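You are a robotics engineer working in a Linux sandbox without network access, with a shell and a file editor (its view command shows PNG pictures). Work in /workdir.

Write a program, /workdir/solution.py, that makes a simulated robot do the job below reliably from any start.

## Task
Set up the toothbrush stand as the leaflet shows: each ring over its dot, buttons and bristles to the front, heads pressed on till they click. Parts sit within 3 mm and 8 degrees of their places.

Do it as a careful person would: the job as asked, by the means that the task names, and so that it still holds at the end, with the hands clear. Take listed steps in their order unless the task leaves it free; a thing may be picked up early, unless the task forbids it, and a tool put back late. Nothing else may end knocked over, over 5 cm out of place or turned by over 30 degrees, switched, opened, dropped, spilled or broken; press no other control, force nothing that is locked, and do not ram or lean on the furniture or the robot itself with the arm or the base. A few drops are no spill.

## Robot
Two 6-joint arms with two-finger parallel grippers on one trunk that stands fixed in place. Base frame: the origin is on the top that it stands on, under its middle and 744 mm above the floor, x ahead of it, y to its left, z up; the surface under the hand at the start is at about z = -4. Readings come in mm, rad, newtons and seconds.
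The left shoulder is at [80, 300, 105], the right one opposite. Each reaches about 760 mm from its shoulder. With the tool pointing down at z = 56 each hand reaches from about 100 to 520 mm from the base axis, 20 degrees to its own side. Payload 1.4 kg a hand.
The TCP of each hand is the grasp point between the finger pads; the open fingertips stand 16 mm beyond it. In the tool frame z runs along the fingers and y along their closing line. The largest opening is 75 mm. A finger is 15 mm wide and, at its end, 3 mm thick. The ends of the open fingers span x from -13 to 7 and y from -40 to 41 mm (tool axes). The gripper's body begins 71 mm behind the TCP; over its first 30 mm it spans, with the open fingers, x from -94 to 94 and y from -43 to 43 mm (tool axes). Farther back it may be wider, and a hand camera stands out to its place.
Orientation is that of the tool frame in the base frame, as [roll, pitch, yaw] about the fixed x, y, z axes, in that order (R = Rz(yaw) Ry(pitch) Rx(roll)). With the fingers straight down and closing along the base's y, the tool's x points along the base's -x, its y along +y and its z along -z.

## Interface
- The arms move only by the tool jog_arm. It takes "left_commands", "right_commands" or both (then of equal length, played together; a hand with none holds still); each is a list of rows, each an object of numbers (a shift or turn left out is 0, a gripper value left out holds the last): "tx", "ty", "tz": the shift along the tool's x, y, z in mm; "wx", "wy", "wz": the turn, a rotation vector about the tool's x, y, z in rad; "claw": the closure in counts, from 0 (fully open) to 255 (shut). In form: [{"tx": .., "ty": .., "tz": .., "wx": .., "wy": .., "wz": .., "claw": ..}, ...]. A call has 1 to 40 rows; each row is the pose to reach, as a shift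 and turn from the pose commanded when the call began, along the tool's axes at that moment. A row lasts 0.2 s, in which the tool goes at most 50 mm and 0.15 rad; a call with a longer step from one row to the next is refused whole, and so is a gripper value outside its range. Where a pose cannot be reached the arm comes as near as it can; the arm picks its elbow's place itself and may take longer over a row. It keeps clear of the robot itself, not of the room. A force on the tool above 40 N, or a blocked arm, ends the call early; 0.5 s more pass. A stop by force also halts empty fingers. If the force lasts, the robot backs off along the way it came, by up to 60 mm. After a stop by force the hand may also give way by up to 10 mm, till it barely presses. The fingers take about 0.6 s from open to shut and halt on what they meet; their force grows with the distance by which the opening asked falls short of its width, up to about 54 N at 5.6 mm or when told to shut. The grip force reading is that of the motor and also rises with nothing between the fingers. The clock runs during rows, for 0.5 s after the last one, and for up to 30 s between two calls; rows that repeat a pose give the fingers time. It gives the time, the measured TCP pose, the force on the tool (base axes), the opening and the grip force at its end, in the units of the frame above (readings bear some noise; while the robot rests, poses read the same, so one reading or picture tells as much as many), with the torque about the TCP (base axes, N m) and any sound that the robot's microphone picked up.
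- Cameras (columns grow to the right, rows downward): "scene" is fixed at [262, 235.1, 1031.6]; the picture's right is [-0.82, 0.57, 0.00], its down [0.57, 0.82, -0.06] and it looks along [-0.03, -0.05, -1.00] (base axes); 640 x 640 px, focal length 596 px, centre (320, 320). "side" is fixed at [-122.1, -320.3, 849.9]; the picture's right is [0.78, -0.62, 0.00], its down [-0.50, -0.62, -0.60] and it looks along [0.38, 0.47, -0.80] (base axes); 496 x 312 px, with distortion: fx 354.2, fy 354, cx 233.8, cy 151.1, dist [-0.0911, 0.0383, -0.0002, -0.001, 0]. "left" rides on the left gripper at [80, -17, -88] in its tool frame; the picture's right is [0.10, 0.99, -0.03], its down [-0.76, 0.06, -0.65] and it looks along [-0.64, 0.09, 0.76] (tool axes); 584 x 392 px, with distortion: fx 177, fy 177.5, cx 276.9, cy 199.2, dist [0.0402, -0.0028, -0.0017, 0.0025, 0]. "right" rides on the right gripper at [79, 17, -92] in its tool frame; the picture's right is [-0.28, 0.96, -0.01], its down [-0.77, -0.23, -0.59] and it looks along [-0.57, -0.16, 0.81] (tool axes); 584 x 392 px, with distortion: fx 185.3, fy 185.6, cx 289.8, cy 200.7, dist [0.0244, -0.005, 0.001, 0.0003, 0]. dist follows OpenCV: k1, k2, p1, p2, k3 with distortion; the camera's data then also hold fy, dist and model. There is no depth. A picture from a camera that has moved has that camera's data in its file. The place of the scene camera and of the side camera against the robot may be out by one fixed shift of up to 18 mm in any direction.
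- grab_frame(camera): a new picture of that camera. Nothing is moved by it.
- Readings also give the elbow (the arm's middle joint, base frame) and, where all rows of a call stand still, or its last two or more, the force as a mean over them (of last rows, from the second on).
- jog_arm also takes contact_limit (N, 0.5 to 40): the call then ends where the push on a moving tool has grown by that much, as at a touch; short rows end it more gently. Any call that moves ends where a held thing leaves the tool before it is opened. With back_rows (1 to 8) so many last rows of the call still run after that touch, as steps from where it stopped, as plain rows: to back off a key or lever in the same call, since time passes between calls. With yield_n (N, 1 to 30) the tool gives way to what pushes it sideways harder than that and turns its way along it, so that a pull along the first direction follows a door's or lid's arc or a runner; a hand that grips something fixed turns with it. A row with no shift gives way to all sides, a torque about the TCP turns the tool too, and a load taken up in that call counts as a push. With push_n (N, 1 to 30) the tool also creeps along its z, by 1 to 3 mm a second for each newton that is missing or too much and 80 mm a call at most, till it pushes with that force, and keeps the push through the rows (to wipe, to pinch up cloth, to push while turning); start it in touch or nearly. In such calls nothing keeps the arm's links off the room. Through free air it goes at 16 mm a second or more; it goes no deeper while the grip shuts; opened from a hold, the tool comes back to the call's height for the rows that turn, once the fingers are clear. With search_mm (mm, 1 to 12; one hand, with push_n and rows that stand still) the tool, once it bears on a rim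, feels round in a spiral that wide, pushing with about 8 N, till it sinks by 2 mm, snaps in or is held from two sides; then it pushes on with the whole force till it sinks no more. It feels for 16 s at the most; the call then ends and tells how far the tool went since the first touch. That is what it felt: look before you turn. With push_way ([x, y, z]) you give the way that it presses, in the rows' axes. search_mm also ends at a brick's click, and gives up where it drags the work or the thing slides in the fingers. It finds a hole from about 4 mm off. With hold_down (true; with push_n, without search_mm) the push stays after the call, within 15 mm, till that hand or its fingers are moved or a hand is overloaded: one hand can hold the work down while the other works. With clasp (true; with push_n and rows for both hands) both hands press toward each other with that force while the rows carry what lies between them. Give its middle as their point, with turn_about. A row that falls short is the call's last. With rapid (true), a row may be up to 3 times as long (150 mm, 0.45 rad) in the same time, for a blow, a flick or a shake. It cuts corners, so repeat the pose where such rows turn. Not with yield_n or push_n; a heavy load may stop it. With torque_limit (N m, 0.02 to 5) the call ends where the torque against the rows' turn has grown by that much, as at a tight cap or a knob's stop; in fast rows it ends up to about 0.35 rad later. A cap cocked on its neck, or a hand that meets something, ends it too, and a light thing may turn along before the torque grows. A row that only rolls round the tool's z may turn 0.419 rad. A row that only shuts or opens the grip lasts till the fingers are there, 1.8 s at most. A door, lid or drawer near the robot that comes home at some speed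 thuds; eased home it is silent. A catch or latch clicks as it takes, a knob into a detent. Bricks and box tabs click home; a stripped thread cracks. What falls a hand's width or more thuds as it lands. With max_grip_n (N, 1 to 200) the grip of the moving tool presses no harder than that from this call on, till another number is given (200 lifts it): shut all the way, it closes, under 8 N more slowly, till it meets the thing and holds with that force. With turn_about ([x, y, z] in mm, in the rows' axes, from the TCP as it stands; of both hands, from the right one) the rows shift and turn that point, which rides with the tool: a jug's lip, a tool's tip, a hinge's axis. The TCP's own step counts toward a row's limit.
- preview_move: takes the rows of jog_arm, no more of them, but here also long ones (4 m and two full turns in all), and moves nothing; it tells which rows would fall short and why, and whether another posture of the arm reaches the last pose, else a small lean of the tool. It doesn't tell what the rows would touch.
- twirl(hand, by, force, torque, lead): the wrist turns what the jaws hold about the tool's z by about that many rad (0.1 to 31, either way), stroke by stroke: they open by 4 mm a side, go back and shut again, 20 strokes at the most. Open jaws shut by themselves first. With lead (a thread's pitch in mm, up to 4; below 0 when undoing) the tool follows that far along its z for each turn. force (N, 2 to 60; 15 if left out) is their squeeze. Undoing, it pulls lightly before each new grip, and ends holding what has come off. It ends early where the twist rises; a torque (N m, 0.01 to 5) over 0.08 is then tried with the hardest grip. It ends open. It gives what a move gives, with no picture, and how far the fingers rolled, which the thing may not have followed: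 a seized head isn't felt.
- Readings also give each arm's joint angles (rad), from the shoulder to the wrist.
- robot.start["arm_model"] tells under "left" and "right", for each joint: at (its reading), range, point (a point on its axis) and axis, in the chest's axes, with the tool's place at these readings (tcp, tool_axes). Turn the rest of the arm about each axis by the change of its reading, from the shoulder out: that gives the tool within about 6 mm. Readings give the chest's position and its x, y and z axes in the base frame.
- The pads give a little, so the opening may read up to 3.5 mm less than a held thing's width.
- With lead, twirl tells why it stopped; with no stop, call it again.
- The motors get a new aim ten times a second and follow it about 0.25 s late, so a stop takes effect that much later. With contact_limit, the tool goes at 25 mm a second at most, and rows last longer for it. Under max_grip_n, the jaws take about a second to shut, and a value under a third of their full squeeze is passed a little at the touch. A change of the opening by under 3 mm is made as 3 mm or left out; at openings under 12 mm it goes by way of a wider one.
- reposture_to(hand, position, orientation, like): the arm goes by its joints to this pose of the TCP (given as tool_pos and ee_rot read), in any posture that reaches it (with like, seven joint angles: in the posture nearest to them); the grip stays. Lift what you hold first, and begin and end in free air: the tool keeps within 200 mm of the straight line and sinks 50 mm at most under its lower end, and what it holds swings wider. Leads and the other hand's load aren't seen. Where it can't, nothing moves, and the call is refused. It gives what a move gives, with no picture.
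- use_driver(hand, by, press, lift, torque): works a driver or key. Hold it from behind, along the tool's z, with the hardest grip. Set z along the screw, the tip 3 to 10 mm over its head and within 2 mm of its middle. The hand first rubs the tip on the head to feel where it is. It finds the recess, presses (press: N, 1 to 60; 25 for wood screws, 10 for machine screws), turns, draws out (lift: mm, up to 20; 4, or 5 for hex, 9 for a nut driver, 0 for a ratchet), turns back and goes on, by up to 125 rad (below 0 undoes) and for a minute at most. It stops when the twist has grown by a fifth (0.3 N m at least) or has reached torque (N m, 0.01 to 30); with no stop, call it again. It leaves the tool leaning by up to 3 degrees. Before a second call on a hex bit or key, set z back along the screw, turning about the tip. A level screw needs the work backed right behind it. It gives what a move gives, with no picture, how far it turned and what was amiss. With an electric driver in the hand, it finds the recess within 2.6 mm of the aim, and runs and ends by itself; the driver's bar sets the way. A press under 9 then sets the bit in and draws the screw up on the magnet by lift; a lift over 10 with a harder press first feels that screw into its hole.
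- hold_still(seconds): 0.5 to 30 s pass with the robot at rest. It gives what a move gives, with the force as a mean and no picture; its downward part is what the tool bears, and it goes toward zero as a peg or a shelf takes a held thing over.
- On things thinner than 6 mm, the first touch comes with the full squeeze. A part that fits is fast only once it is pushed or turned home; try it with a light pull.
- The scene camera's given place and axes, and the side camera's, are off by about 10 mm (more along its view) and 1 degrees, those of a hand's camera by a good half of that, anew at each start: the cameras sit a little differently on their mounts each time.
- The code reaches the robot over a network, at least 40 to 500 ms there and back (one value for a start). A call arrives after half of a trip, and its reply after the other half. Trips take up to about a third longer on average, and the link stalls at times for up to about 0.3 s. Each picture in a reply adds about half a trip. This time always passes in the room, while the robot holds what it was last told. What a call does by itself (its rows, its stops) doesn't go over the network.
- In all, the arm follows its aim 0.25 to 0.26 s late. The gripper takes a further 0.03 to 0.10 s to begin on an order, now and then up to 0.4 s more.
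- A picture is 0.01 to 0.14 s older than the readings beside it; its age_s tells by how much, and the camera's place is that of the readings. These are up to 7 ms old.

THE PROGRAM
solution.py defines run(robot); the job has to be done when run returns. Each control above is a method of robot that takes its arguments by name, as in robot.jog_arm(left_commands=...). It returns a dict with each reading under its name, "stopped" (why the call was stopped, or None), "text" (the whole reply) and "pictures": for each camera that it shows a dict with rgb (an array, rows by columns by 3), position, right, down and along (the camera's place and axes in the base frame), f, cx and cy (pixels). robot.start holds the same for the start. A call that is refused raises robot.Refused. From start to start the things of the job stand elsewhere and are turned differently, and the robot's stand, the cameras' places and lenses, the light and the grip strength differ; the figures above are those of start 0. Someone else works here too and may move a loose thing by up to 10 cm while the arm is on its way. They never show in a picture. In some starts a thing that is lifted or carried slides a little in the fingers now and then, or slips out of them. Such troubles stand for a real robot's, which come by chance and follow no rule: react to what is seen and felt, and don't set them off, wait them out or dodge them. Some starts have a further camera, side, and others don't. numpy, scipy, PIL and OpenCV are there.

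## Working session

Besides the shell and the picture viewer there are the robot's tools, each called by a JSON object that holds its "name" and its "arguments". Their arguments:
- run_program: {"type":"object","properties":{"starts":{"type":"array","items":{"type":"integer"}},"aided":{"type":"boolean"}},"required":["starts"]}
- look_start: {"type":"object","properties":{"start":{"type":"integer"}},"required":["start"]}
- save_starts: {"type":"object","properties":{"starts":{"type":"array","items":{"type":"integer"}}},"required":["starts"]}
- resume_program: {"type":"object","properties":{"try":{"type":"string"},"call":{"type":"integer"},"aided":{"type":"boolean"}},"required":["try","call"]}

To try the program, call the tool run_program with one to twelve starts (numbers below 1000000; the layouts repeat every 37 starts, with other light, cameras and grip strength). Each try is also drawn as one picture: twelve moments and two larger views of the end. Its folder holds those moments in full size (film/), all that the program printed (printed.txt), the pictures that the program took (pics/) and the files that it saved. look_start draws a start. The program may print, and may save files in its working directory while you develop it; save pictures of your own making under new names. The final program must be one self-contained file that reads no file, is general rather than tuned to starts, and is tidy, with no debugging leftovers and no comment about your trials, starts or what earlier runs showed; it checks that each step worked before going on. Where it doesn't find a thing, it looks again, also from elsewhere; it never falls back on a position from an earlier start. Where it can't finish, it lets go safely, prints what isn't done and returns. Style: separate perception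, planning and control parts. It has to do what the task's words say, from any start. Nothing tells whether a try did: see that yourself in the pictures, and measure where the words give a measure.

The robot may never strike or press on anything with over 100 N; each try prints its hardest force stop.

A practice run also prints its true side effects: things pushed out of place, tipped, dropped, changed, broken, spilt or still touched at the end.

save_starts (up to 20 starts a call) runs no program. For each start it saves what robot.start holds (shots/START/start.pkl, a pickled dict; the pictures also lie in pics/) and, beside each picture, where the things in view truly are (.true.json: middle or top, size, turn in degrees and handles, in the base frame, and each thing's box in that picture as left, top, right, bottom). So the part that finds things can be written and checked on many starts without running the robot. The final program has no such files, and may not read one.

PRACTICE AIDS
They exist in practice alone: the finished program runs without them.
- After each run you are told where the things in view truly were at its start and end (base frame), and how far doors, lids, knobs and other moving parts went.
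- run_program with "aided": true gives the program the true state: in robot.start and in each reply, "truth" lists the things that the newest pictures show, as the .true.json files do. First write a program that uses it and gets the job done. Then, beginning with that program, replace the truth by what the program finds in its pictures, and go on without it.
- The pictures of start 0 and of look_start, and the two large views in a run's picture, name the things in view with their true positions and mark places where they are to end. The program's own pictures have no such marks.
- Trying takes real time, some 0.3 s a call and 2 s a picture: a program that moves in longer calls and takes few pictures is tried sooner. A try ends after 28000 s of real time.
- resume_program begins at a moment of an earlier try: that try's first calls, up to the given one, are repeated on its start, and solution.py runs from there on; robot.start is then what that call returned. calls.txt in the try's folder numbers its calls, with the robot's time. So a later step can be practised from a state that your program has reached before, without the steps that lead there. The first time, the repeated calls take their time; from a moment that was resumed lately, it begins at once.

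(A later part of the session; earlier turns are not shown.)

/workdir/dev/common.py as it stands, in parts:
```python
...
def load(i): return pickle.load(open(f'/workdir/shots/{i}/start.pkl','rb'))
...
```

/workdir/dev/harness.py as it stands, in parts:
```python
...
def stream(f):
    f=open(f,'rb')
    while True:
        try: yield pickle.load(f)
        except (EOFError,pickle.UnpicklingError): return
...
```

```bash
cd /workdir && cat dev/t46.py dev/harness.py dev/stub.py dev/ed.py; cat dev/t50.py; sed -n 1,90p src/20_camera.py
```

```text
from harness import *
lib.debug=lambda *a:None
def plan(G,S,cal,sh,p,seat):
    TT=G.with_things(S.others(p)); best=None; asked=[]
    def acc(h,q): g=Reach(cal[h],sh[h],TT,hold.opening).room(np.array(q))[2]; asked.append(g.min()); return g.min()>-17
    for k,(play,hd) in enumerate(itertools.product((14,8),HANDLINGS[p.kind].holds)):
        hold=Hold(p,*hd,play); RR={h:Reach(cal[h],sh[h],TT,hold.opening) for h in HANDS}
        for x in GripPlanner(p,hold,RR).plans(seat,(25 if p.kind is HANDLE else 15,HANDLINGS[p.kind].plunge+HOVER),acc):
            x.cost+=k
            if best is None or x.cost<best.cost: best=x; best.k=k; best.gap=RR[x.hand].room(cal[x.hand].joints_for(p.pose@x.grip)[None])[2,0]; best.asked=len(asked)
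            if best.cost<7: return best
        if best and best.cost<12: return best
    return best
if __name__=='__main__':
  for r in SURV[int(sys.argv[1])::2]:
    t0=time.time(); V,cal,sh,S,T=pscene(r); G=Terrain(S); o=''; free=list(S.parts)
    for pl in leaflet_places(S.site,S.parts):
        best=[(plan(G,S,cal,sh,p,pl.seat(S.site)),p) for p in free if p.kind is pl.kind and p.colour==pl.colour]
        x,p=min(best,key=lambda a:a[0].cost if a[0] else np.inf); o+=' |'+p.kind.name[:2]
        for _ in range(4):
            if not x or x.cost>99: o+=f' NONE{p.middle.round()}'; break
            sp=heading((invert(pl.seat(S.site))@x.goal)[:3,0]); o+=' %s%.1f'%(x.hand[0].upper(),x.cost)+(' s%.1f'%sp if p.kind.keyed and abs(sp)>.01 else '')+(f' k{x.k}' if x.k else '')+(f' g{x.gap:.0f}/{x.asked}' if x.gap<3 else '')
            if x.to_seat: break
            p.pose=x.goal; o+=f' rest{p.middle.round()}'+'LY'*bool(p.lying); x=plan(G,S,cal,sh,p,pl.seat(S.site))
        free.remove(p); p.pose=pl.seat(S.site); pl.part=p
    print(r[-2:],S.site.pose[:3,3].round(),o,'%.0fs'%(time.time()-t0),flush=True)
"dev: records a try (replies + snapshots), compares with the truth, and can replay the first calls of an earlier try"
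import os; os.environ.setdefault('OMP_NUM_THREADS','1'); os.environ.setdefault('OPENBLAS_NUM_THREADS','1')
import sys,time,traceback,resource; sys.path.insert(0,'/workdir/dev')
import lib; from lib import *
cv2.setNumThreads(1)
def stream(f):
    f=open(f,'rb')
    while True:
        try: yield pickle.load(f)
        except (EOFError,pickle.UnpicklingError): return
class Done(BaseException): pass
class Rec:
    def __init__(s,robot,old=None,upto=0,out='.'):
        s.r=robot; s.old=stream(f'/workdir/runs/{old}/calls.pkl') if old else None; s.upto=upto; s.n=0; s.f=open(out+'/calls.pkl','wb'); s.log=open(out+'/log.txt','w',buffering=1); s.snap=open(out+'/snaps.pkl','wb')
        s.start=next(s.old) if old else dict(robot.start); pickle.dump(s.start,s.f); s.Refused=robot.Refused if robot else type('Refused',(Exception,),{}); s.truth=s.start.get('truth',[]); s.all={}; lib.debug=s.debug
        lib.print=lambda *a:(print(f'[{s.n}]',*a),s.debug('PRINT',*map(str,a)))
    def __getattr__(s,name):
        def call(**k):
            if s.n<s.upto:
                try: n,k0,r=next(s.old)
                except StopIteration: raise Done()
                if n!=name or not same(k,k0): s.debug('DIVERGED',n,name); print('DIVERGED at',s.n,n,name); raise Done()
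            elif s.r is None: raise Done()
            else: r=dict(getattr(s.r,name)(**k))
            s.n+=1; pickle.dump((name,k,r),s.f); s.f.flush(); s.truth=r.get('truth') or []
            if s.n<90:
                for t in s.truth: s.all[t['name'],tuple(t['centre'])]=t
            if r.get('heard') or r.get('stopped'): s.debug('HEARD',str(r.get('heard')),str(r.get('stopped')))
            return r
        return call
    def debug(s,*a):
        V=[x for x in a if isinstance(x,list) and x and isinstance(x[0],View)]; S=[x for x in a if isinstance(x,Scene)]; P=[x for x in a if isinstance(x,Part)]
        T=list(s.all.values()) if a[0]=='survey' else s.truth
        if V and S:
            lean=lambda p:replace(p,shape=None); site=copy.copy(S[0].site); site.shape=None
            pickle.dump(dict(label=a[0],n=s.n,views=[{k:(np.packbits(x) if k=='blocked' else x) for k,x in v.__dict__.items() if k not in('levels','tints')} for v in V[0]],site=site,palette=S[0].palette,parts=[lean(p) for p in S[0].parts],
                clutter=S[0].clutter if a[0]=='survey' else None,part=lean(P[0]) if P else None,index=next((i for i,p in enumerate(S[0].parts) if P and p is P[0]),None),truth=T),s.snap); s.snap.flush()
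        s.log.write(f'{s.n} '+' '.join(('\n    ' if len(P)>3 else '')+versus(x,T) if isinstance(x,Part) else '%.2f'%x if isinstance(x,(float,np.floating)) else str(x) for x in a if not isinstance(x,Scene) and not any(x is v for v in V))+'\n')
def same(a,b):
    if isinstance(a,dict): return a.keys()==b.keys() and all(same(a[k],b[k]) for k in a)
    if isinstance(a,list): return len(a)==len(b) and all(same(x,y) for x,y in zip(a,b))
    return abs(a-b)<.02 if isinstance(a,float) else a==b
def nearest(p,T):
    c=[t for t in T if t['name'].endswith(p.kind.name)]
    return min(c,key=lambda t:norm(p.middle-t['centre'])) if c else None
def versus(p,T):
    t=nearest(p,T); o='%s %s y%.0f t%.0f s%.2f'%(p,p.middle.round().astype(int),np.degrees(heading(p.pose[:3,0])),np.degrees(np.arccos(np.clip(p.pose[2,2],-1,1))),p.score)
    if t: o+=' {d%s'%(p.middle-t['centre']).round(1)+(' dy%.0f'%np.degrees(wrap(heading(p.pose[:3,0])-np.radians(t['yaw']-90))) if p.kind.keyed else '')+' t%s}'%t['tilt']
    return o
def snaps(run,labels=None):
    for e in stream(f'/workdir/runs/{run}/snaps.pkl'):
        if labels and not e['label'].startswith(labels): continue
        V=[]
        for d in e['views']:
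            v=View.__new__(View); v.__dict__.update(d); v.blocked=np.unpackbits(v.blocked)[:v.rgb.size//3].reshape(v.rgb.shape[:2])>0; e['palette'].balance(v); V.append(v)
        site=e['site']; site.shape=stand_shape(site.scale); S=Scene(site,e['palette']); S.parts=e['parts']; S.clutter=e['clutter']
        for p in S.parts+[e['part']]*(e['part'] is not None): p.shape=part_shape(p.kind,site.scale)
        yield e['label'],e['n'],V,S,(S.parts[e['index']] if e['index'] is not None else e['part']),e['truth']
def go(robot,old=None,upto=0,out='.'):
    R=Rec(robot,old,upto,out); t0=time.time()
    try: lib.run(R)
    except Done: pass
    except Exception: print(''.join(traceback.format_exc().splitlines(True)[-7:])); R.log.write(traceback.format_exc())
    print('calls',R.n,'cpu %.0f real %.0f mem %d'%(time.process_time(),time.time()-t0,resource.getrusage(0).ru_maxrss//1024))
if __name__=='__main__':
    os.makedirs('/tmp/replay',exist_ok=True); go(None,sys.argv[1],int(sys.argv[2]) if len(sys.argv)>2 else 10**6,'/tmp/replay')
import sys; sys.path.insert(0,'/workdir/dev')
import harness
def run(robot): harness.go(robot)
def sub(p,*pairs):
    p=p if p[0]=='/' else __import__('glob').glob('/workdir/src/'+p+'*')[0]; s=open(p).read()
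    for a,b in zip(pairs[::2],pairs[1::2]):
        assert s.count(a)>=1,(p,a); s=s.replace(a,b)
    open(p,'w').write(s)
def block(p,a,b,new):
    "replaces from the text a up to (not including) the text b"
    p=__import__('glob').glob('/workdir/src/'+p+'*')[0]; s=open(p).read(); i=s.index(a); j=s.index(b,i+1) if b else len(s); open(p,'w').write(s[:i]+new+s[j:])
from harness import *
lib.debug=lambda *a:None
mode=sys.argv[1]
if mode!='sqrt':
    g=dict(lin=1,sq=1.6)[mode]
    src=open('../src/22_edges.py').read().replace("    slope = norm(profile[:, 2:] - profile[:, :-2])\n",f"    mean=np.maximum(profile.mean(1,keepdims=True),0)+12; profile=(np.maximum(profile,0)+12)**{g}/{g}/mean**({g}-.5)*11\n    slope = norm(profile[:, 2:] - profile[:, :-2])\n").replace('view.levels','view.rgb.astype(np.float32)')
    exec(src,lib.__dict__)
rows=[]
for run in sys.argv[2:]:
    for l,n,V,S,p,T in snaps(run,('hover',)):
        v=V[0]; placed=[q for q in S.others(p) if S.site.under_stand(q.middle)]; foot=p.pose[:3,3]
        v.doubt=.05; R=v.tool[:3,:3]
        f=lib.fit_outline(p.shape,p.pose,[v],block_diag(R*[1.3,.5,1.3],R*[.01,.015,.01]),(),3,pivot=v.tool[:3,3])
        g=lib.fit_outline(Group(S.site,placed),np.eye(4),[v],np.diag([1.3,1.3,1.3,.003,.003,.003]),[p],3,pivot=foot)
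        under=[q for q in placed if norm((q.middle-foot)[:2])<12 and q.kind is HANDLE]
        if under: tb=under[0].middle; tt=np.array(nearest(under[0],T)['centre']) if nearest(under[0],T) else tb*np.nan
        else: tb=S.site.pose[:3,3]+[0,0,20*S.site.scale]; tt=np.array([t for t in T if t['name'].endswith('stand')][0]['centre'])
        mid=lambda P:apply(P,p.shape.middle+[.6*(p.kind is HEAD),0,0]); true=nearest(p,T)['centre']-tt; F=rot_z(heading(foot-v.eye)); dt=apply(g.pose,foot)-foot
        e0=(mid(p.pose)-tb-true)@F; dh=(mid(f.pose)-mid(p.pose))@F; rows.append(np.r_[e0,e0+dh,e0+dh-dt@F])
        if os.environ.get('V'): print(run[-2:],n,p.kind.name[:4],'open',e0.round(1),'held',dh.round(1),'%.2f'%f.support,'tgt',(dt@F).round(1),'%.2f'%g.support,'->',rows[-1][6:].round(1))
rows=np.array(rows); rows=rows[abs(rows).max(1)<9]; print(mode,len(rows),'mean',rows.mean(0),'\n   sd',rows.std(0))


# ======================================================================================
# Perception: cameras and their calibration
# ======================================================================================

class View:
    """A picture with the lens and the pose of the camera that took it."""

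    def __init__(self, name, picture):
        self.name = name
        self.rgb = np.ascontiguousarray(picture["rgb"], dtype=np.uint8)
        self.focal = np.array([picture["f"], picture.get("fy", picture["f"])], float)
        self.centre = np.array([picture["cx"], picture["cy"]], float) - 0.5
        self.distortion = np.array(picture.get("dist", np.zeros(5)), float)
        axes = np.array([picture["right"], picture["down"], picture["along"]]).T
        self.pose = make_pose(Rotation.from_matrix(axes).as_matrix(), picture["position"])
        self.size = np.array(self.rgb.shape[1::-1])
        self.blocked = np.zeros(self.rgb.shape[:2], bool)
        self.posture = self.tool = self.opening = self.tints = None
        self.doubt = 0.6

    @property
    def eye(self):
        return self.pose[:3, 3]

    def project(self, points):
        local = unapply(self.pose, points)
        flat = local[..., :2] / np.maximum(local[..., 2:], 1e-3)
        widest = 0.65 * norm(self.size / self.focal)
        flat = flat * np.minimum(1, widest / np.maximum(norm(flat), 1e-9))[..., None]
        x, y = flat[..., 0], flat[..., 1]
        k1, k2, p1, p2, k3 = self.distortion
        r = x * x + y * y
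        gain = 1 + r * (k1 + r * (k2 + r * k3))
        bent = np.stack([x * gain + 2 * p1 * x * y + p2 * (r + 2 * x * x),
                         y * gain + p1 * (r + 2 * y * y) + 2 * p2 * x * y], -1)
        return bent * self.focal + self.centre

    def straighten(self, pixels):
        """Pixels as coordinates on the undistorted plane at unit depth."""
        bent = (np.asarray(pixels, float).reshape(-1, 1, 2) - self.centre) / self.focal
        stop = (cv2.TERM_CRITERIA_COUNT, 20, 0)
        return cv2.undistortPointsIter(bent, np.eye(3), self.distortion, None, None, stop)[:, 0]

    def rays(self, pixels):
        flat = self.straighten(pixels)
        return unit(np.c_[flat, np.ones(len(flat))]) @ self.pose[:3, :3].T

    def on_level(self, pixels, height):
        rays = self.rays(pixels)
        return self.eye + rays * ((height - self.eye[2]) / np.minimum(rays[:, 2:], -1e-3))

    def shows(self, pixels, margin=2):
        """Which pixels lie inside the picture and clear of the robot."""
        inside = ((pixels >= margin) & (pixels <= self.size - 1 - margin)).all(-1)
        return inside & ~self.lookup(self.blocked, pixels)

    def lookup(self, image, pixels):
        index = np.clip(np.rint(pixels), 0, self.size - 1).astype(int)
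        return image[index[..., 1], index[..., 0]]

    @staticmethod
    def sample(image, pixels, method=cv2.INTER_CUBIC):
        """Values between pixels, for a two-dimensional array of places."""
        return cv2.remap(image, pixels.astype(np.float32), None, method, borderMode=cv2.BORDER_REPLICATE)

    def levels(self):
        """The picture with its shadows stretched, for finding edges."""
        return 22 * np.sqrt(self.rgb.astype(np.float32) + 12)

    def outline_mask(self, clouds):
        """The pixels inside the convex outline of any of some clouds of points."""
        mask = np.zeros(self.rgb.shape[:2], np.uint8)
        for points in clouds:
            ahead = points[unapply(self.pose, points)[:, 2] > 8]
            if len(ahead) > 2:
                cv2.fillConvexPoly(mask, cv2.convexHull(np.rint(self.project(ahead)).astype(np.int32)), 1)
        return mask > 0

    def block(self, clouds, margin):
        self.blocked = ndimage.binary_dilation(self.outline_mask(clouds), iterations=margin)

    def pixel_size(self, point):
        return max(unapply(self.pose, point)[2], 20.0) / self.focal[0]


@dataclass
class Posture:
```

```bash
cd /workdir; ls runs | tr '\n' ' '; cat dev/lib.py dev/common.py; ls dev/probe*; cat dev/probe$(ls dev | grep -o 'probe[0-9]*' | sed 's/probe//' | sort -n | tail -1).py
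```

```text
003_start0 004_start0 005_start0 005_start2 006_start0 007_start0 008_start0 009_start0 010_start0 011_start1 011_start13 011_start3 012_start1 012_start12 012_start19 012_start2 012_start20 012_start21 012_start23 012_start24 012_start30 012_start4 012_start5 012_start9 013_start4 014_start4 015_start4 015_start5 016_start4 017_start4 018_start1 018_start2 018_start20 018_start4 018_start5 018_start9 019_start1 020_start1 020_start23 "dev: loads all src parts into one namespace"
import glob,sys,os
sys.path.insert(0,'/workdir/dev')
from common import *
np.set_printoptions(precision=2,suppress=True,linewidth=170)
def debug(*a,**k): print(*a)
for _f in sorted(glob.glob('/workdir/src/*.py')): exec(compile(open(_f).read(),_f,'exec'))
View.colours=lambda self,p:self.sample(self.rgb.astype(np.float32),p); View.doubt=.6
def rd(r,h): return make_pose(Rotation.from_euler('xyz',r[h+'_ee_rot']).as_matrix(),r[h+'_tool_pos'])
def oldviews(run):
    s=load(int(run.split('start')[1])); cal={}
    for h in HANDS: cal[h]=ArmCalibration(Kinematics(s,h),invert(rd(s,h))@View(h,s['pictures'][h]).pose)
    V=[]
    for e in runpics(run):
        if e['cam'] not in HANDS: continue
        v=View(e['cam'],e['pic']); k=cal[v.name].kinematics; q=k.solve(v.pose@invert(cal[v.name].stated_mount))
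        v.posture=Posture(q,k.solve(e['cmd'])-q); v.width=e['state'][v.name+'_gripper_width']; V.append(v)
    for h in HANDS:
        m=np.percentile([v.rgb.mean(2) for v in V if v.name==h],60,axis=0)<85
        for v in V:
            if v.name==h: v.blocked=m
    return V,cal
from scipy.optimize import least_squares
def calviews(run):
    V,cal=oldviews(run); P,vals,X=pickle.load(open(f'/workdir/dev/cal_{run}.pkl','rb'))
    for v,p in zip(V,P): v.pose=p; v.blocked=ndimage.binary_dilation(v.blocked,iterations=4)
    for h in HANDS: cal[h].values=vals[h]
    return V,cal,X
def dimfit(model,x0,views,reaches=(6,4,3,2,1.5,1.5,1.2),sig=None):
    "model(dict,view)->points,tangents,visible"
    names=list(x0); x=np.array([x0[n] for n in names],float); xs=x.copy(); sg=np.array([(sig or {}).get(n,30) for n in names])
    for reach in reaches:
        ob=[]
        for v in views:
            p,t,vis=model(dict(zip(names,x)),v); e,a,w=find_edges(v,p,t,reach); ob.append((v,e,a,np.sqrt(w*vis)))
        f=lambda x:np.concatenate([(((v.project(model(dict(zip(names,x)),v)[0])-e)*a).sum(1)*w)[w>0] for v,e,a,w in ob]+[np.repeat((x-xs)/sg/10,100)])
        r=least_squares(f,x,loss='cauchy',f_scale=reach/4,max_nfev=10); x=r.x
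    print('med',np.median(abs(r.fun[:-100*len(x)])),len(r.fun)-100*len(x),{n:round(float(a),2) for n,a in zip(names,x)})
    return dict(zip(names,x))
def overlay(v,pts,size=500,pad=8,extra=()):
    u=v.project(pts); ok=((u>0)&(u<v.size)).all(1); u0=u[ok] if ok.any() else np.array([[0,0],v.size])
    c=(u0.min(0)+u0.max(0))/2; h=(u0.max(0)-u0.min(0)).max()/2+pad; s=size/(2*h)*(-1 if v.name in HANDS else 1)
    M=np.array([[s,0,size/2-s*c[0]],[0,s,size/2-s*c[1]]]); im=cv2.warpAffine(v.rgb,M,(size,size),flags=cv2.INTER_CUBIC)
    for uu,col in [(u,(0,255,0))]+[(v.project(e),(255,0,0)) for e in extra]:
        for p in uu*s+M[:,2]: cv2.circle(im,(int(p[0]*8),int(p[1]*8)),7,col,-1,cv2.LINE_AA,3)
    return im
def sideview(v,base,w,z0,z1,res=0.25,grid=10,axis=UP):
    base=np.array(base,float); t=unit(np.cross(base-v.eye,axis)); x,z=np.meshgrid(np.arange(-w,w,res),np.arange(z1,z0,-res))
    im=np.clip(v.colours(v.project(base+x[...,None]*t+z[...,None]*axis)),0,255).astype(np.uint8)
    for zz in np.arange(np.ceil(z0/grid)*grid,z1,grid):
        r=min(int(round((z1-zz)/res)),len(im)-1); im[r,::4]=(0,255,0); cv2.putText(im,str(int(zz)),(0,r),0,0.35,(0,255,0),1)
    for xx in np.arange(np.ceil(-w/grid)*grid,w,grid): im[::4,int(round((xx+w)/res))]=(0,255,0)
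    return im
def tool_rot(az,pitch,roll=0.): return rot_z(az)@rot_y(np.pi-pitch)@rot_z(roll)
def tpose(A,p,pitch,daz=0,roll=0,az=None):
    p=np.array(p,float); return make_pose(tool_rot(heading(p-A.kinematics.base)+daz if az is None else az,pitch,roll),p)
def jgo(A,T,**k):
    q=A.calibration.joints_for(T); assert A.kinematics.slack(q)>0.02,(q,T[:3,3]); A.follow([q],**k)
def devarms(robot,run):
    vals=pickle.load(open(f'/workdir/dev/cal_{run}.pkl','rb'))[1]; AA=[Arm(robot,h) for h in HANDS]
    for A in AA:
        A.calibration.values=vals[A.hand]; p=A.tool[:3,3]
        jgo(A,tpose(A,p+[-5,0,60],0.3),dwell=0); jgo(A,tpose(A,p+[-40,0,140],0.6)); A.anchor()
    return AA
def tr(A,name,near):
    c=[t for t in A.reading['truth'] if t['name'].endswith(name)]
    t=min(c,key=lambda t:norm(np.array(t['centre'])-near)); return t
def trs(A,name,near):
    try: t=tr(A,name,near); return f"{name} {t['centre']} yaw {t['yaw']} tilt {t['tilt']} z {t['foot_top_z']}"
    except Exception: return name+' ?'
def extra(A): return {k:v for k,v in A.reading.items() if not k.startswith(('left_','right_','chest','left joints','right joints')) and k not in('text','t','truth','pictures','stopped')}
class Wrap:
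    def __init__(s,robot,start): s._r=robot; s.start=start
    def __getattr__(s,k): return getattr(s._r,k)
def resumearms(robot,run):
    vals=pickle.load(open(f'/workdir/dev/cal_{run}.pkl','rb'))[1]; W=Wrap(robot,load(int(run.split('start')[1]))); AA=[Arm(W,h) for h in HANDS]
    for A in AA: A.calibration.values=vals[A.hand]; A.rest(); A.anchor()
    return AA
def drawhulls(im,v,pieces,col,s=2):
    for hull,P in pieces:
        p=apply(P,hull.rim); p=p[unapply(v.pose,p)[:,2]>8]
        if len(p)>2: cv2.polylines(im,[cv2.convexHull(((v.project(p)+.5)*s).astype(np.int32))],True,col,1)
def loadsurvey(run):
    s,out=pickle.load(open(f'/workdir/runs/{run}/survey.pkl','rb')); cal={};sh={};V=[];F=[];tru={}
    for h in HANDS: cal[h]=ArmCalibration(Kinematics(s,h),invert(rd(s,h))@View(h,s['pictures'][h]).pose); sh[h]=ArmShape(cal[h].kinematics,cal[h].stated_mount)
    for e in out:
        v=View(e['name'],e['pic']); v.truth=e['truth']
        if v.name not in HANDS: F.append(v); continue
        c=cal[v.name]; o=HANDS[1-HANDS.index(v.name)]; q=c.kinematics.solve(v.pose@invert(c.stated_mount)); v.posture=Posture(q,e['command']-q); v.opening=e['opening']; v.other=e['other']
        pcs=sh[v.name].whole(q,c.kinematics.pose(q),e['opening']); qo=e['other'][0]
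        v.blocked=ndimage.binary_dilation(v.outline_mask([apply(P,h.rim) for h,P in pcs[:7]+pcs[10:]+sh[o].whole(qo,cal[o].kinematics.pose(qo),e['other'][2])]),iterations=12); V.append(v)
    return s,V,F,cal,sh
SURV=['011_start3','011_start13']+[f'012_start{i}' for i in (1,2,4,5,9,12,19,20,21,23,24,30)]
def survey(run):
    s,V,F,cal,sh=loadsurvey(run); f=f'/workdir/dev/cache/{run}.pkl'
    if not os.path.exists(f):
        X=calibrate_arms(V,cal); pickle.dump(([v.pose for v in V],{h:cal[h].values for h in HANDS},X),open(f,'wb'))
    P,vals,X=pickle.load(open(f,'rb'))
    for h in HANDS: cal[h].values=vals[h]
    for v,p in zip(V,P):
        v.pose=p; v.doubt=.25; c=cal[v.name]; o=HANDS[1-HANDS.index(v.name)]; v.tool=p@invert(c.mount); pcs=sh[v.name].whole(c.true_joints(v.posture),v.tool,v.opening); qo=cal[o].true_joints(Posture(v.other[0],np.zeros(6)))
        v.blocked=ndimage.binary_dilation(v.outline_mask([apply(P,h.rim) for h,P in pcs[:7]+pcs[10:]+sh[o].whole(qo,cal[o].tool_at(qo),v.other[2])]),iterations=2)
    T={}
    for v in V+F:
        for t in v.truth: T[(t['name'],round(t['centre'][0]/8),round(t['centre'][1]/8))]=t
    return s,V,F,cal,X,list(T.values())

KN={'handle':HANDLE,'ring':RING,'head':HEAD,'cover':COVER,'cup':CUP}
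def tparts(T):
    out=[]
    for t in T:
        k=KN.get(t['name'].split()[-1])
        if k and not any(o[1]['name']==t['name'] and norm(np.array(o[1]['centre'])-t['centre'])<10 for o in out): out.append((k,t))
    return out
def nearviews(V,p,n=8):
    return sorted([v for v in V if v.shows(v.project(p),8) and unapply(v.pose,p)[2]>30],key=lambda v:v.pixel_size(p))[:n]
def showfit(shape,P,v,size=300,pad=8):
    return overlay(v,apply(P,shape.outline(unapply(P,v.eye))[0]),size,pad)
def psurvey(run):
    s,V,F,cal,X,T=survey(run); sh={h:ArmShape(cal[h].kinematics,cal[h].mount) for h in HANDS}; pal=Palette(V,sh)
    for v in V: pal.balance(v)
    return V,cal,sh,pal,X,T
def untint(t): 
    g=t[...,2]*10; return np.clip(np.exp(np.stack([g+t[...,0],g,g+t[...,1]],-1))*190,0,255).astype(np.uint8)
def pscene(run):
    V,cal,sh,pal,X,T=psurvey(run); site=find_stand(V,pal); find_board(V,pal,site); S=Scene(site,pal); f=f'/workdir/dev/cache/{run}_parts.pkl'
    if not os.path.exists(f):
        D=S.discover(V)
        for d in D:
            if S.is_new(d): print('doubt',d,d.middle,d.score); S.parts.append(d)
        pickle.dump([(p.kind.name,p.colour,p.pose,p.score) for p in S.parts],open(f,'wb'))
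    S.parts=[Part(KN[n],c,part_shape(KN[n],site.scale),P,sc) for n,c,P,sc in pickle.load(open(f,'rb'))]; S.map_clutter(V,X)
    return V,cal,sh,S,T

def _kind(n): return KN[n]
Kind.__reduce__=lambda s:(_kind,(s.name,))
import json,pickle,glob,os,numpy as np
def starts(): return sorted(int(os.path.basename(p)) for p in glob.glob('/workdir/shots/*') if os.path.exists(p+'/start.pkl'))
def load(i): return pickle.load(open(f'/workdir/shots/{i}/start.pkl','rb'))
def truth(i):
    out={}
    for f in glob.glob(f'/workdir/shots/{i}/pics/*.true.json'):
        for t in json.load(open(f))['things']:
            out[(t['name'],tuple(t['centre']))]=t
    return list(out.values())
import cv2
from PIL import Image
def montage(ims,cols,path,scale=1,labels=None):
    ims=[np.ascontiguousarray(i) for i in ims]
    if scale!=1: ims=[cv2.resize(i,None,fx=scale,fy=scale,interpolation=cv2.INTER_CUBIC if scale>1 else cv2.INTER_AREA) for i in ims]
    h=max(i.shape[0] for i in ims); w=max(i.shape[1] for i in ims); rows=-(-len(ims)//cols)
    W=np.zeros((rows*h,cols*w,3),np.uint8)
    for k,i in enumerate(ims):
        W[(k//cols)*h:(k//cols)*h+i.shape[0],(k%cols)*w:(k%cols)*w+i.shape[1]]=i
        if labels is not None: cv2.putText(W,str(labels[k]),((k%cols)*w+3,(k//cols)*h+14),0,0.5,(0,255,0),1)
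    Image.fromarray(W).save('/workdir/pics/'+path)
def runpics(run): return [e for e in pickle.load(open(f'/workdir/runs/{run}/log.pkl','rb')) if e['kind']=='pic']
dev/probe.py
dev/probe2.py
import sys; sys.path.insert(0,'/workdir/dev')
from harness import *
def run(robot):
    rig=Rig(robot); rig.unfold(); rg=np.random.default_rng(int(abs(robot.start['left_tool_pos'][0])*10)); out=[]
    for h,op in (('left',36),('left',66),('right',36)):
        A=rig.arms[h]; A.set_opening(op); K=A.kinematics; n=0
        while n<(330 if op<50 else 150):
            s=1 if h=='left' else -1
            az=s*rg.uniform(-.6,1.8); R=rot_z(az)@rot_y(np.pi-rg.uniform(-1,.5))@rot_x(rg.normal(0,.45))@rot_z(rg.uniform(-2.1,2.1)); z=rg.uniform(12,70)
            P=K.base*[1,1,0]+circle(np.linspace(300,40,131),z,az)
            T=make_pose(R,P); Q=K.solve(T); ok=np.logical_and.accumulate(K.slack(Q)>0.02)
            if ok.sum()<40: continue
            T,Q=T[ok],Q[ok]; g=A.shape.gap_to_body(Q,A.shape.skin(Q,T,op)[0][:,::5])
            if g.min()>15 or g[0]<25 or A.shape.skin(Q[:1],T[:1],op)[0][0,:,2].min()<-8: continue
            i=(g<25).argmax(); keep=np.r_[0,np.arange(i,min(i+39,len(T)))]; T,Q=T[keep],Q[keep]
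            st=invert(K.pose(A.command))@T
            rows=[dict(zip(("tx","ty","tz","wx","wy","wz"),r)) for r in np.hstack([st[:,:3,3],rot_log(st[:,:3,:3])]).tolist()]
            try: r=robot.preview_move(**{h+'_commands':rows})
            except robot.Refused as e: print('ref',e); continue
            n+=1; out.append((h,op,Q,r['text']))
    pickle.dump((dict(robot.start),out),open('probe.pkl','wb'))
```

```bash
cd /workdir && cat src/21_colour.py; sed -n 90,135p src/20_camera.py; cat dev/t49.py
```

```text
# ======================================================================================
# Perception: colours
# ======================================================================================

def tint(rgb):
    """Colours as log red over green, log blue over green, and a tenth of the log brightness."""
    red, green, blue = np.moveaxis(np.log(np.asarray(rgb, np.float32) + 3), -1, 0)
    return np.stack([red - green, blue - green, 0.1 * green], -1)


class Palette:
    """The colours of the scene as tints against white; the grey fingers tell each camera's white."""

    DOT_COLOURS = ("pink", "teal", "yellow")
    STRESS = np.array([1, 1, 2.5], np.float32)
    FINGER = (0.07, -0.08, -0.137)
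    USUAL = {"pink": (0.52, 0.18, -0.05), "teal": (-0.8, 0.02, -0.04), "yellow": (0.15, -1.0, -0.01),
             "blue": (-0.3, 0.24, -0.09), "mint": (-0.12, -0.17, -0.05), "white": (0.04, -0.04, -0.02),
             "dark": (0.04, -0.04, -0.17), "board": (0.2, -0.15, -0.05), "table": (0.13, -0.3, -0.01)}

    def __init__(self, views, shapes):
        self.colours = {name: np.array(value, np.float32) for name, value in self.USUAL.items()}
        self.white = {}
        for hand in HANDS:
            greys = []
            for view in (view for view in views if view.name == hand):
                fingers = shapes[hand].hand(view.tool, view.opening)[:6]
                mask = view.outline_mask([apply(pose, hull.rim) for hull, pose in fingers])
                greys.append(np.median(tint(view.rgb[ndimage.binary_erosion(mask, iterations=8)]), 0))
            self.white[hand] = (np.median(greys, 0) - self.FINGER).astype(np.float32)

    def balance(self, view):
        view.tints = tint(cv2.GaussianBlur(view.rgb, (0, 0), 0.6)) - self.white[view.name]

    def likeness(self, name, tints):
        """From 0 to 1: how much nearer tints are to one colour than to any other."""
        own = self.colours[name]
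        rivals = np.array([value for other, value in self.colours.items() if other != name])
        gaps = own - rivals
        leads = (tints @ gaps.T - ((own + rivals) / 2 * gaps).sum(1)) / (gaps ** 2).sum(1)
        return np.clip(0.5 + 2.5 * leads.min(-1), 0, 1)

    def contrast(self, name, inside, outside):
        """From 0 to 1: how well the step from a background to a patch leads toward a colour.

        The colour may be seen in plain light, or in shade and tinged by the board.
        """
        step, best = (inside - outside) * self.STRESS, 0
        for light in (0, self.colours["board"] * np.float32([0.6, 0.6, 0.7])):
            way = (self.colours[name] + light - outside) * self.STRESS
            length = (way ** 2).sum(-1) + 0.003
            progress = (step * way).sum(-1) / length
            stray = ((step - progress[..., None] * way) ** 2 / self.STRESS).sum(-1)
            straight = np.exp(-0.5 * stray / (0.002 + 0.12 * length * progress ** 2))
            best = np.maximum(best, np.clip(np.minimum(progress / 0.5, 2.6 - progress), 0, 1) * straight)
        return best


def level_grid(low, high, step, height):
    """A grid of points on a level, indexed by x and y."""
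    x, y = np.meshgrid(np.arange(low[0], high[0], step), np.arange(low[1], high[1], step), indexing="ij")
    return np.stack([x, y, np.full(x.shape, height)], -1).astype(float)


def common_tints(views, points):
    """The median tint that the pictures show at each point of a grid, and how many show it."""
    layers = np.full((len(views),) + points.shape, np.inf, np.float32)
    for layer, view in zip(layers, views):
        pixels, sight = view.project(points), view.eye - points
        seen = view.shows(pixels) & (sight[..., 2] > 0.25 * norm(sight)) & (norm(sight) < 3 * view.focal[0])
        layer[seen] = view.sample(view.tints, pixels, cv2.INTER_LINEAR)[seen]
    counts = np.isfinite(layers[..., 0]).sum(0)
    layers.sort(0)
    middle = [np.take_along_axis(layers, index[None, ..., None], 0)[0] for index in ((counts - 1) // 2, counts // 2)]
    return np.nan_to_num((middle[0] + middle[1]) / 2, posinf=0.0), counts
class Posture:
    """Joint readings, and how far the commands pull ahead of them."""
    joints: np.ndarray
    pull: np.ndarray


class ArmCalibration:
    """Where an arm's fingers and camera truly are for given joint readings.

    The values are the joints' offsets, their sag per N m, their backlash, the error of the
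    camera's mount and that of the arm's foot. Readings are taken to be about right in the home pose.
    """

    EXPECTED = np.r_[np.zeros(6), 1e-3 * np.array([0, 1.0, 1.4, 4, 15, 0, -2.7, -0.6, -0.5, -0.5, -1.1, -1.2]),
                     np.zeros(10), -0.017, 0]
    SPREAD = np.r_[1e-3 * np.array([7, 9, 11, 40, 35, 50, 0.01, 0.4, 1, 3, 6, 1, 0.7, 0.3, 0.3, 0.4, 0.6, 0.5]),
                   6, 6, 11, 0.012, 0.012, 0.012, 2, 2, 1.5, 0.003, 0.005, 0.001]
    SCATTER = 1e-3 * np.array([1.2, 0.6, 0.7, 1.2, 1.2, 1.2])
    HOME = (338, 0, 18)
    REST_PULL = 1e-3 * np.array([0, -1, 1, -2, 0, 0])

    def __init__(self, kinematics, mount):
        self.kinematics = kinematics
        self.stated_mount = mount
        self.values = self.EXPECTED.copy()
        self.levelling = np.eye(4)
        self.home = kinematics.solve(make_pose(rot_y(np.pi), kinematics.base + self.HOME))
        points, axes, tool = kinematics.frames(self.home)
        self.home_slopes = np.cross(axes, tool[:3, 3] - points).T

    @property
    def mount(self):
        return self.stated_mount @ make_pose(rot_exp(self.values[21:24]), self.values[18:21])

    @property
    def sag(self):
        return self.values[6:12]

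    @property
    def foot(self):
        read, true = self.kinematics.pose([self.home, self.home + self.values[:6]])[:, :3, 3]
        tilt = turned_about(self.kinematics.base, self.values[27:30])
        return self.levelling @ shifted(tilt, self.values[24:27] + read - true)

    def joint_terms(self, posture):
        side = np.clip((posture.pull - self.REST_PULL) / 0.004, -1, 1)
from harness import *
ims=[];L=[]
for run,ns in (('018_start2',(93,187,274,280,416,422)),('018_start5',(373,383)),('018_start20',(295,296,297,298,299,294,293,292,291,290))):
    for l,n,V,S,p,T in snaps(run,('hover','down')):
        if n in ns and len(ims)<9: ims.append(V[0].rgb[::-1,::-1][:,90:-90]); L.append(f'{l} {n}')
montage(ims,3,'a.png',1.2,L)
```

View /workdir/start0/pics/000_scene.png

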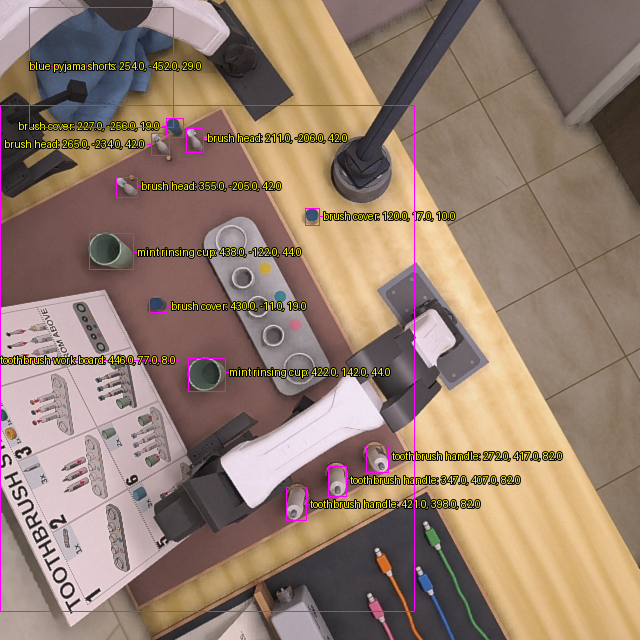

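```bash
cd /workdir && grep -v "   press" runs/018_start4/log.txt | cut -c1-170 | sed -n 18,140p
```

```text
79 study white handle [269 349  80] y-138 t0 s0.71 {d[0.  0.7 1.2] dy-1 t0}
79 studied white handle [269 349  80] y-137 t0 s0.72 {d[0.  0.6 1. ] dy-0 t0}
79 plan white handle (right) left 0.57
82 standoff white handle [269 349  80] y-137 t0 s0.72 {d[0.  0.6 1. ] dy-0 t0}
86 at grip white handle [269 349  80] y-137 t0 s0.72 {d[0.  0.6 1. ] dy-0 t0} 0.60 [-1.2  0.1 -0.7]
87 gripped 20.70 25.18 [-0.4  1.2 -0.2]
89 lifted white handle [266 347 102] y-137 t1 s0.72 {d[ 0.4 -0.1  1.2] dy-0 t1} 20.70 [-0.7 -0.2 -2.1]
91 hover white handle [265   3 127] y171 t0 s0.72 {d[0.6 0.3 0.4] dy1 t0} 20.70 [-0.3  1.2 -1.4]
93 entry 0.84
97 down 1.0 white handle [267   1  97] y171 t0 s0.72 {d[-0.1 -0.1  0.7] dy-0 t0} 20.70 [-1.   0.6 -0.8]
100 released white handle [267   1  97] y171 t0 s0.72 {d[-0.1 -0.1  0.7] dy-0 t0}
104 inspect white handle [267   1  97] y171 t0 s0.72 {d[-0.1 -0.1  0.7] dy-0 t0}
104 inspected white handle [267   1  96] y171 t0 s0.57 {d[ 0.2 -0.1  0.2] dy0 t0}
104 error [-1.18  0.21 -0.21] 0.19
108 study white handle [338 338  79] y-120 t0 s0.71 {d[-0.3  0.9  0.5] dy1 t0}
108 studied white handle [338 338  79] y-120 t0 s0.69 {d[-0.3  0.9  0.2] dy1 t0}
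108 plan white handle (middle) left 0.67
111 standoff white handle [338 338  79] y-120 t0 s0.69 {d[-0.3  0.9  0.2] dy1 t0}
114 at grip white handle [338 338  79] y-120 t0 s0.69 {d[-0.3  0.9  0.2] dy1 t0} 0.62 [-0.5 -0.3  1.3]
115 gripped 21.80 25.18 [-0.4  0.6  3.3]
117 lifted white handle [336 338 102] y-120 t1 s0.69 {d[-0.6  1.   0.3] dy0 t1} 21.80 [ 0.  -0.4 -1.8]
119 hover white handle [272  54 126] y171 t1 s0.69 {d[-0.2 -0.2  0.9] dy-0 t1} 21.70 [ 0.2  1.4 -1.5]
123 entry 1.01
128 down 1.4 white handle [275  53  97] y171 t0 s0.69 {d[1.  0.6 0.1] dy-0 t1} 21.70 [-0.7  0.1 -0.9]
131 released white handle [275  53  97] y171 t0 s0.69 {d[0.  0.6 1.1] dy-0 t0}
135 inspect white handle [275  53  97] y171 t0 s0.69 {d[0.  0.6 1.1] dy-0 t0}
135 inspected white handle [278  50  96] y172 t1 s0.46 {d[ 2.7 -1.6  0.5] dy1 t0}
135 error [-4.56  1.82  0.08] 0.54
139 study white handle [406 327  79] y17 t0 s0.75 {d[0.2 1.  0.1] dy16 t0}
139 studied white handle [406 327  79] y2 t0 s0.74 {d[0.4 1.1 0. ] dy1 t0}
139 plan white handle (left) left 0.94
142 standoff white handle [406 327  79] y2 t0 s0.74 {d[0.4 1.1 0. ] dy1 t0}
149 at grip white handle [406 327  79] y2 t0 s0.74 {d[0.4 1.1 0. ] dy1 t0} 1.35 [ 0.4 -1.  -0.4]
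150 gripped 21.80 25.18 [ 1.3 -1.2  0.2]
152 lifted white handle [406 327 103] y2 t0 s0.74 {d[-0.8  0.7 -1.1] dy1 t1} 21.80 [-0.9  0.5 -0.5]
155 hover white handle [281 105 126] y171 t0 s0.74 {d[ 0.3 -0.2 -0.9] dy0 t1} 21.70 [ 0.1 -0.2 -0.1]
157 entry 0.73
160 down 0.9 white handle [282 103  95] y171 t0 s0.74 {d[-0.1  0.1 -0.9] dy-0 t1} 21.70 [-0.4 -0.4  1.1]
163 released white handle [282 103  95] y171 t0 s0.74 {d[-1.1  0.1 -0.9] dy1 t0}
167 inspect white handle [282 103  95] y171 t0 s0.74 {d[-1.1  0.1 -0.9] dy1 t0}
167 inspected white handle [282 104  96] y171 t0 s0.58 {d[-0.6  0.5 -0.4] dy1 t0}
167 error [-0.15  0.38 -0.81] -0.45
171 study yellow ring [416 236  13] y0 t0 s0.78 {d[0.  0.7 0.7] t0}
171 studied yellow ring [416 236  13] y0 t0 s0.79 {d[0.  0.7 1. ] t0}
171 plan yellow ring (right) left 2.53
175 standoff yellow ring [416 236  13] y0 t0 s0.79 {d[0.  0.7 1. ] t0}
179 at grip yellow ring [416 236  13] y0 t0 s0.79 {d[0.  0.7 1. ] t0} 0.89 [ 0.  -0.1 -0.2]
180 gripped 19.00 19.26 [-0.4 -0.2  0.3]
182 lifted yellow ring [416 235  37] y-0 t0 s0.79 {d[0.1 0.  0.9] t0} 19.00 [ 0.2  0.7 -1.2]
183 HEARD thud stopped in row 12 (left hand): the held thing left the tool; the commanded pose is now the measured one
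184 PRINT yellow ring (right): the left arm was stopped: stopped in row 12 (left hand): the held thing left the tool; the commanded pose is now the measured one
185 trouble the left arm was stopped: stopped in row 12 (left hand): the held thing left the tool; the commanded pose is now the measured one
185 PRINT yellow ring (right): none found
186 trouble none found
190 study teal ring [265 245  13] y0 t0 s0.84 {d[-0.6  1.   0.9] t0}
190 studied teal ring [265 245  13] y0 t0 s0.80 {d[-0.7  1.   0.9] t0}
190 plan teal ring (middle) left 2.74
193 standoff teal ring [265 245  13] y0 t0 s0.80 {d[-0.7  1.   0.9] t0}
200 at grip teal ring [265 245  13] y0 t0 s0.80 {d[-0.7  1.   0.9] t0} 1.26 [-1.6 -0.2  2.3]
201 gripped 18.50 19.26 [-0.5  0.1  3.9]
203 lifted teal ring [265 245  38] y-0 t0 s0.80 {d[-0.5  0.9  0.9] t0} 18.50 [ 0.2 -0.7 -0.7]
206 hover teal ring [278  48 182] y88 t1 s0.80 {d[-0.3  0.1 -0.3] t0} 18.50 [-0.1 -0.2  0.6]
208 entry 0.65
213 down 23.0 teal ring [292  44 169] y89 t6 s0.80 {d[-1.5 -0.  -2.4] t3} 18.50 [0.1 0.2 8.9]
Traceback (most recent call last):
  File "/workdir/dev/harness.py", line 61, in go
    try: lib.run(R)
         ~~~~~~~^^^
  File "/workdir/src/70_job.py", line 122, in run
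    Job(robot).run()
    ~~~~~~~~~~~~~~^^
  File "/workdir/src/70_job.py", line 110, in run
    self.fill(place)
    ~~~~~~~~~^^^^^^^
  File "/workdir/src/70_job.py", line 89, in fill
    raise SystemError("jam")
SystemError: jam
```

```bash
cd /workdir && grep -h "HEARD\|PRINT" runs/018*/log.txt | cut -c1-220 | sort -k2 | uniq -f1 | head -30; cd dev; python3 - <<'E'
from harness import *
s,out=pickle.load(open('../runs/020_start1/probe.pkl','rb'))
print(out[0][3]); print(out[5][3])
import collections
for n,(name,k,r) in enumerate(itertools.islice(stream('../runs/018_start2/calls.pkl'),1,None)):
    if r.get('stopped') : print(n,name,{a:b for a,b in r.items() if a not in('truth','pictures','text') and not a.startswith(('chest',))})
E
```

```text
397 HEARD None stopped in row 7 (left hand): the held thing left the tool; the commanded pose is now the measured one
287 HEARD snap None
183 HEARD thud stopped in row 12 (left hand): the held thing left the tool; the commanded pose is now the measured one
332 PRINT blue cover (left): the right arm was stopped: row 1 (row 1: the arm would meet the robot's body; short by 31.0 mm and 0.07 rad)
335 PRINT blue cover (left): the right arm was stopped: row 1 (row 1: the arm would meet the robot's body; short by 32.0 mm and 0.07 rad)
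398 PRINT blue cover (middle): the left arm was stopped: stopped in row 7 (left hand): the held thing left the tool; the commanded pose is now the measured one
347 PRINT mint cup (left): the right arm was stopped: row 1 (row 1: the arm would meet the robot's body; short by 32.0 mm and 0.052 rad)
344 PRINT mint cup (left): the right arm was stopped: row 1 (row 1: the arm would meet the robot's body; short by 33.0 mm and 0.052 rad)
338 PRINT mint cup (right): the right arm was stopped: row 1 (row 1: the arm would meet the robot's body; short by 31.0 mm and 0.07 rad)
265 PRINT pink ring (left): no grip
242 PRINT pink ring (left): the fingers missed the pink ring
230 PRINT teal ring (middle): the left arm was stopped: row 9 (row 9: the arm would meet the robot's body; short by 4.0 mm and 0.0 rad)
179 PRINT white handle (left): the left arm was stopped: row 10 (row 10: joint 4 at its end (1 is at the shoulder); short by 4.0 mm and 0.0 rad)
131 PRINT white handle (middle): the left arm was stopped: row 9 (row 9: joint 4 at its end (1 is at the shoulder); short by 5.0 mm and 0.0 rad)
138 PRINT white handle (middle): there is no clear way for the arm
341 PRINT white head (middle): no grip
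323 PRINT white head (middle): the right arm was stopped: row 1 (row 1: the arm would meet the robot's body; short by 25.0 mm and 0.052 rad)
320 PRINT white head (middle): the right arm was stopped: row 2 (row 2: the arm would meet the robot's body; short by 8.0 mm and 0.017 rad)
351 PRINT white head (right): no grip
326 PRINT white head (right): the right arm was stopped: row 1 (row 1: the arm would meet the robot's body; short by 28.0 mm and 0.052 rad)
329 PRINT white head (right): the right arm was stopped: row 1 (row 1: the arm would meet the robot's body; short by 33.0 mm and 0.07 rad)
254 PRINT yellow ring (right): no grip
185 PRINT yellow ring (right): none found
184 PRINT yellow ring (right): the left arm was stopped: stopped in row 12 (left hand): the held thing left the tool; the commanded pose is now the measured one
left hand would fall short: row 30, 31, 32, 33, 34, 35, 36, 37, 38, 39, 40 (row 30: the arm would meet the robot's body; short by 5.0 mm and 0.0 rad; no clear posture reaches the last pose from here; it does with the tool turned by [-0.244, -0.052, -0.087] rad about the base axes)
every row is in reach
396 jog_arm {'stopped': 'stopped in row 7 (left hand): the held thing left the tool; the commanded pose is now the measured one', 't': 897.3, 'left_tool_pos': [211.4, -93.2, 180.0], 'left_ee_rot': [2.911, 0.878, 1.176], 'left_wrist_force': [0.4, -0.7, -0.4], 'left_ft_torque': [-0.02, 0.0, -0.04], 'left_gripper_width': 0.0, 'left_gripper_force': 0.1, 'left_joint angles': [1.084, 0.007, 0.0, 1.806, 0.518, 1.122, -0.579], 'left_elbow': [70.0, 280.9, 369.0], 'right_tool_pos': [218.3, -417.0, 288.2], 'right_ee_rot': [3.087, 0.777, 2.423], 'right_wrist_force': [1.3, 0.9, -1.9], 'right_ft_torque': [0.02, -0.01, -0.02], 'right_gripper_width': 14.7, 'right_gripper_force':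 0.1, 'right_joint angles': [-0.654, -0.6, 0.0, 1.686, 1.278, 1.562, 0.045], 'right_elbow': [-43.0, -221.0, 323.0], "left joints allow a turn about the tool's z of": [1.396, -2.618], 'stopped in row 7 (left hand)': 'the held thing left the tool; the commanded pose is now the measured one'}
```

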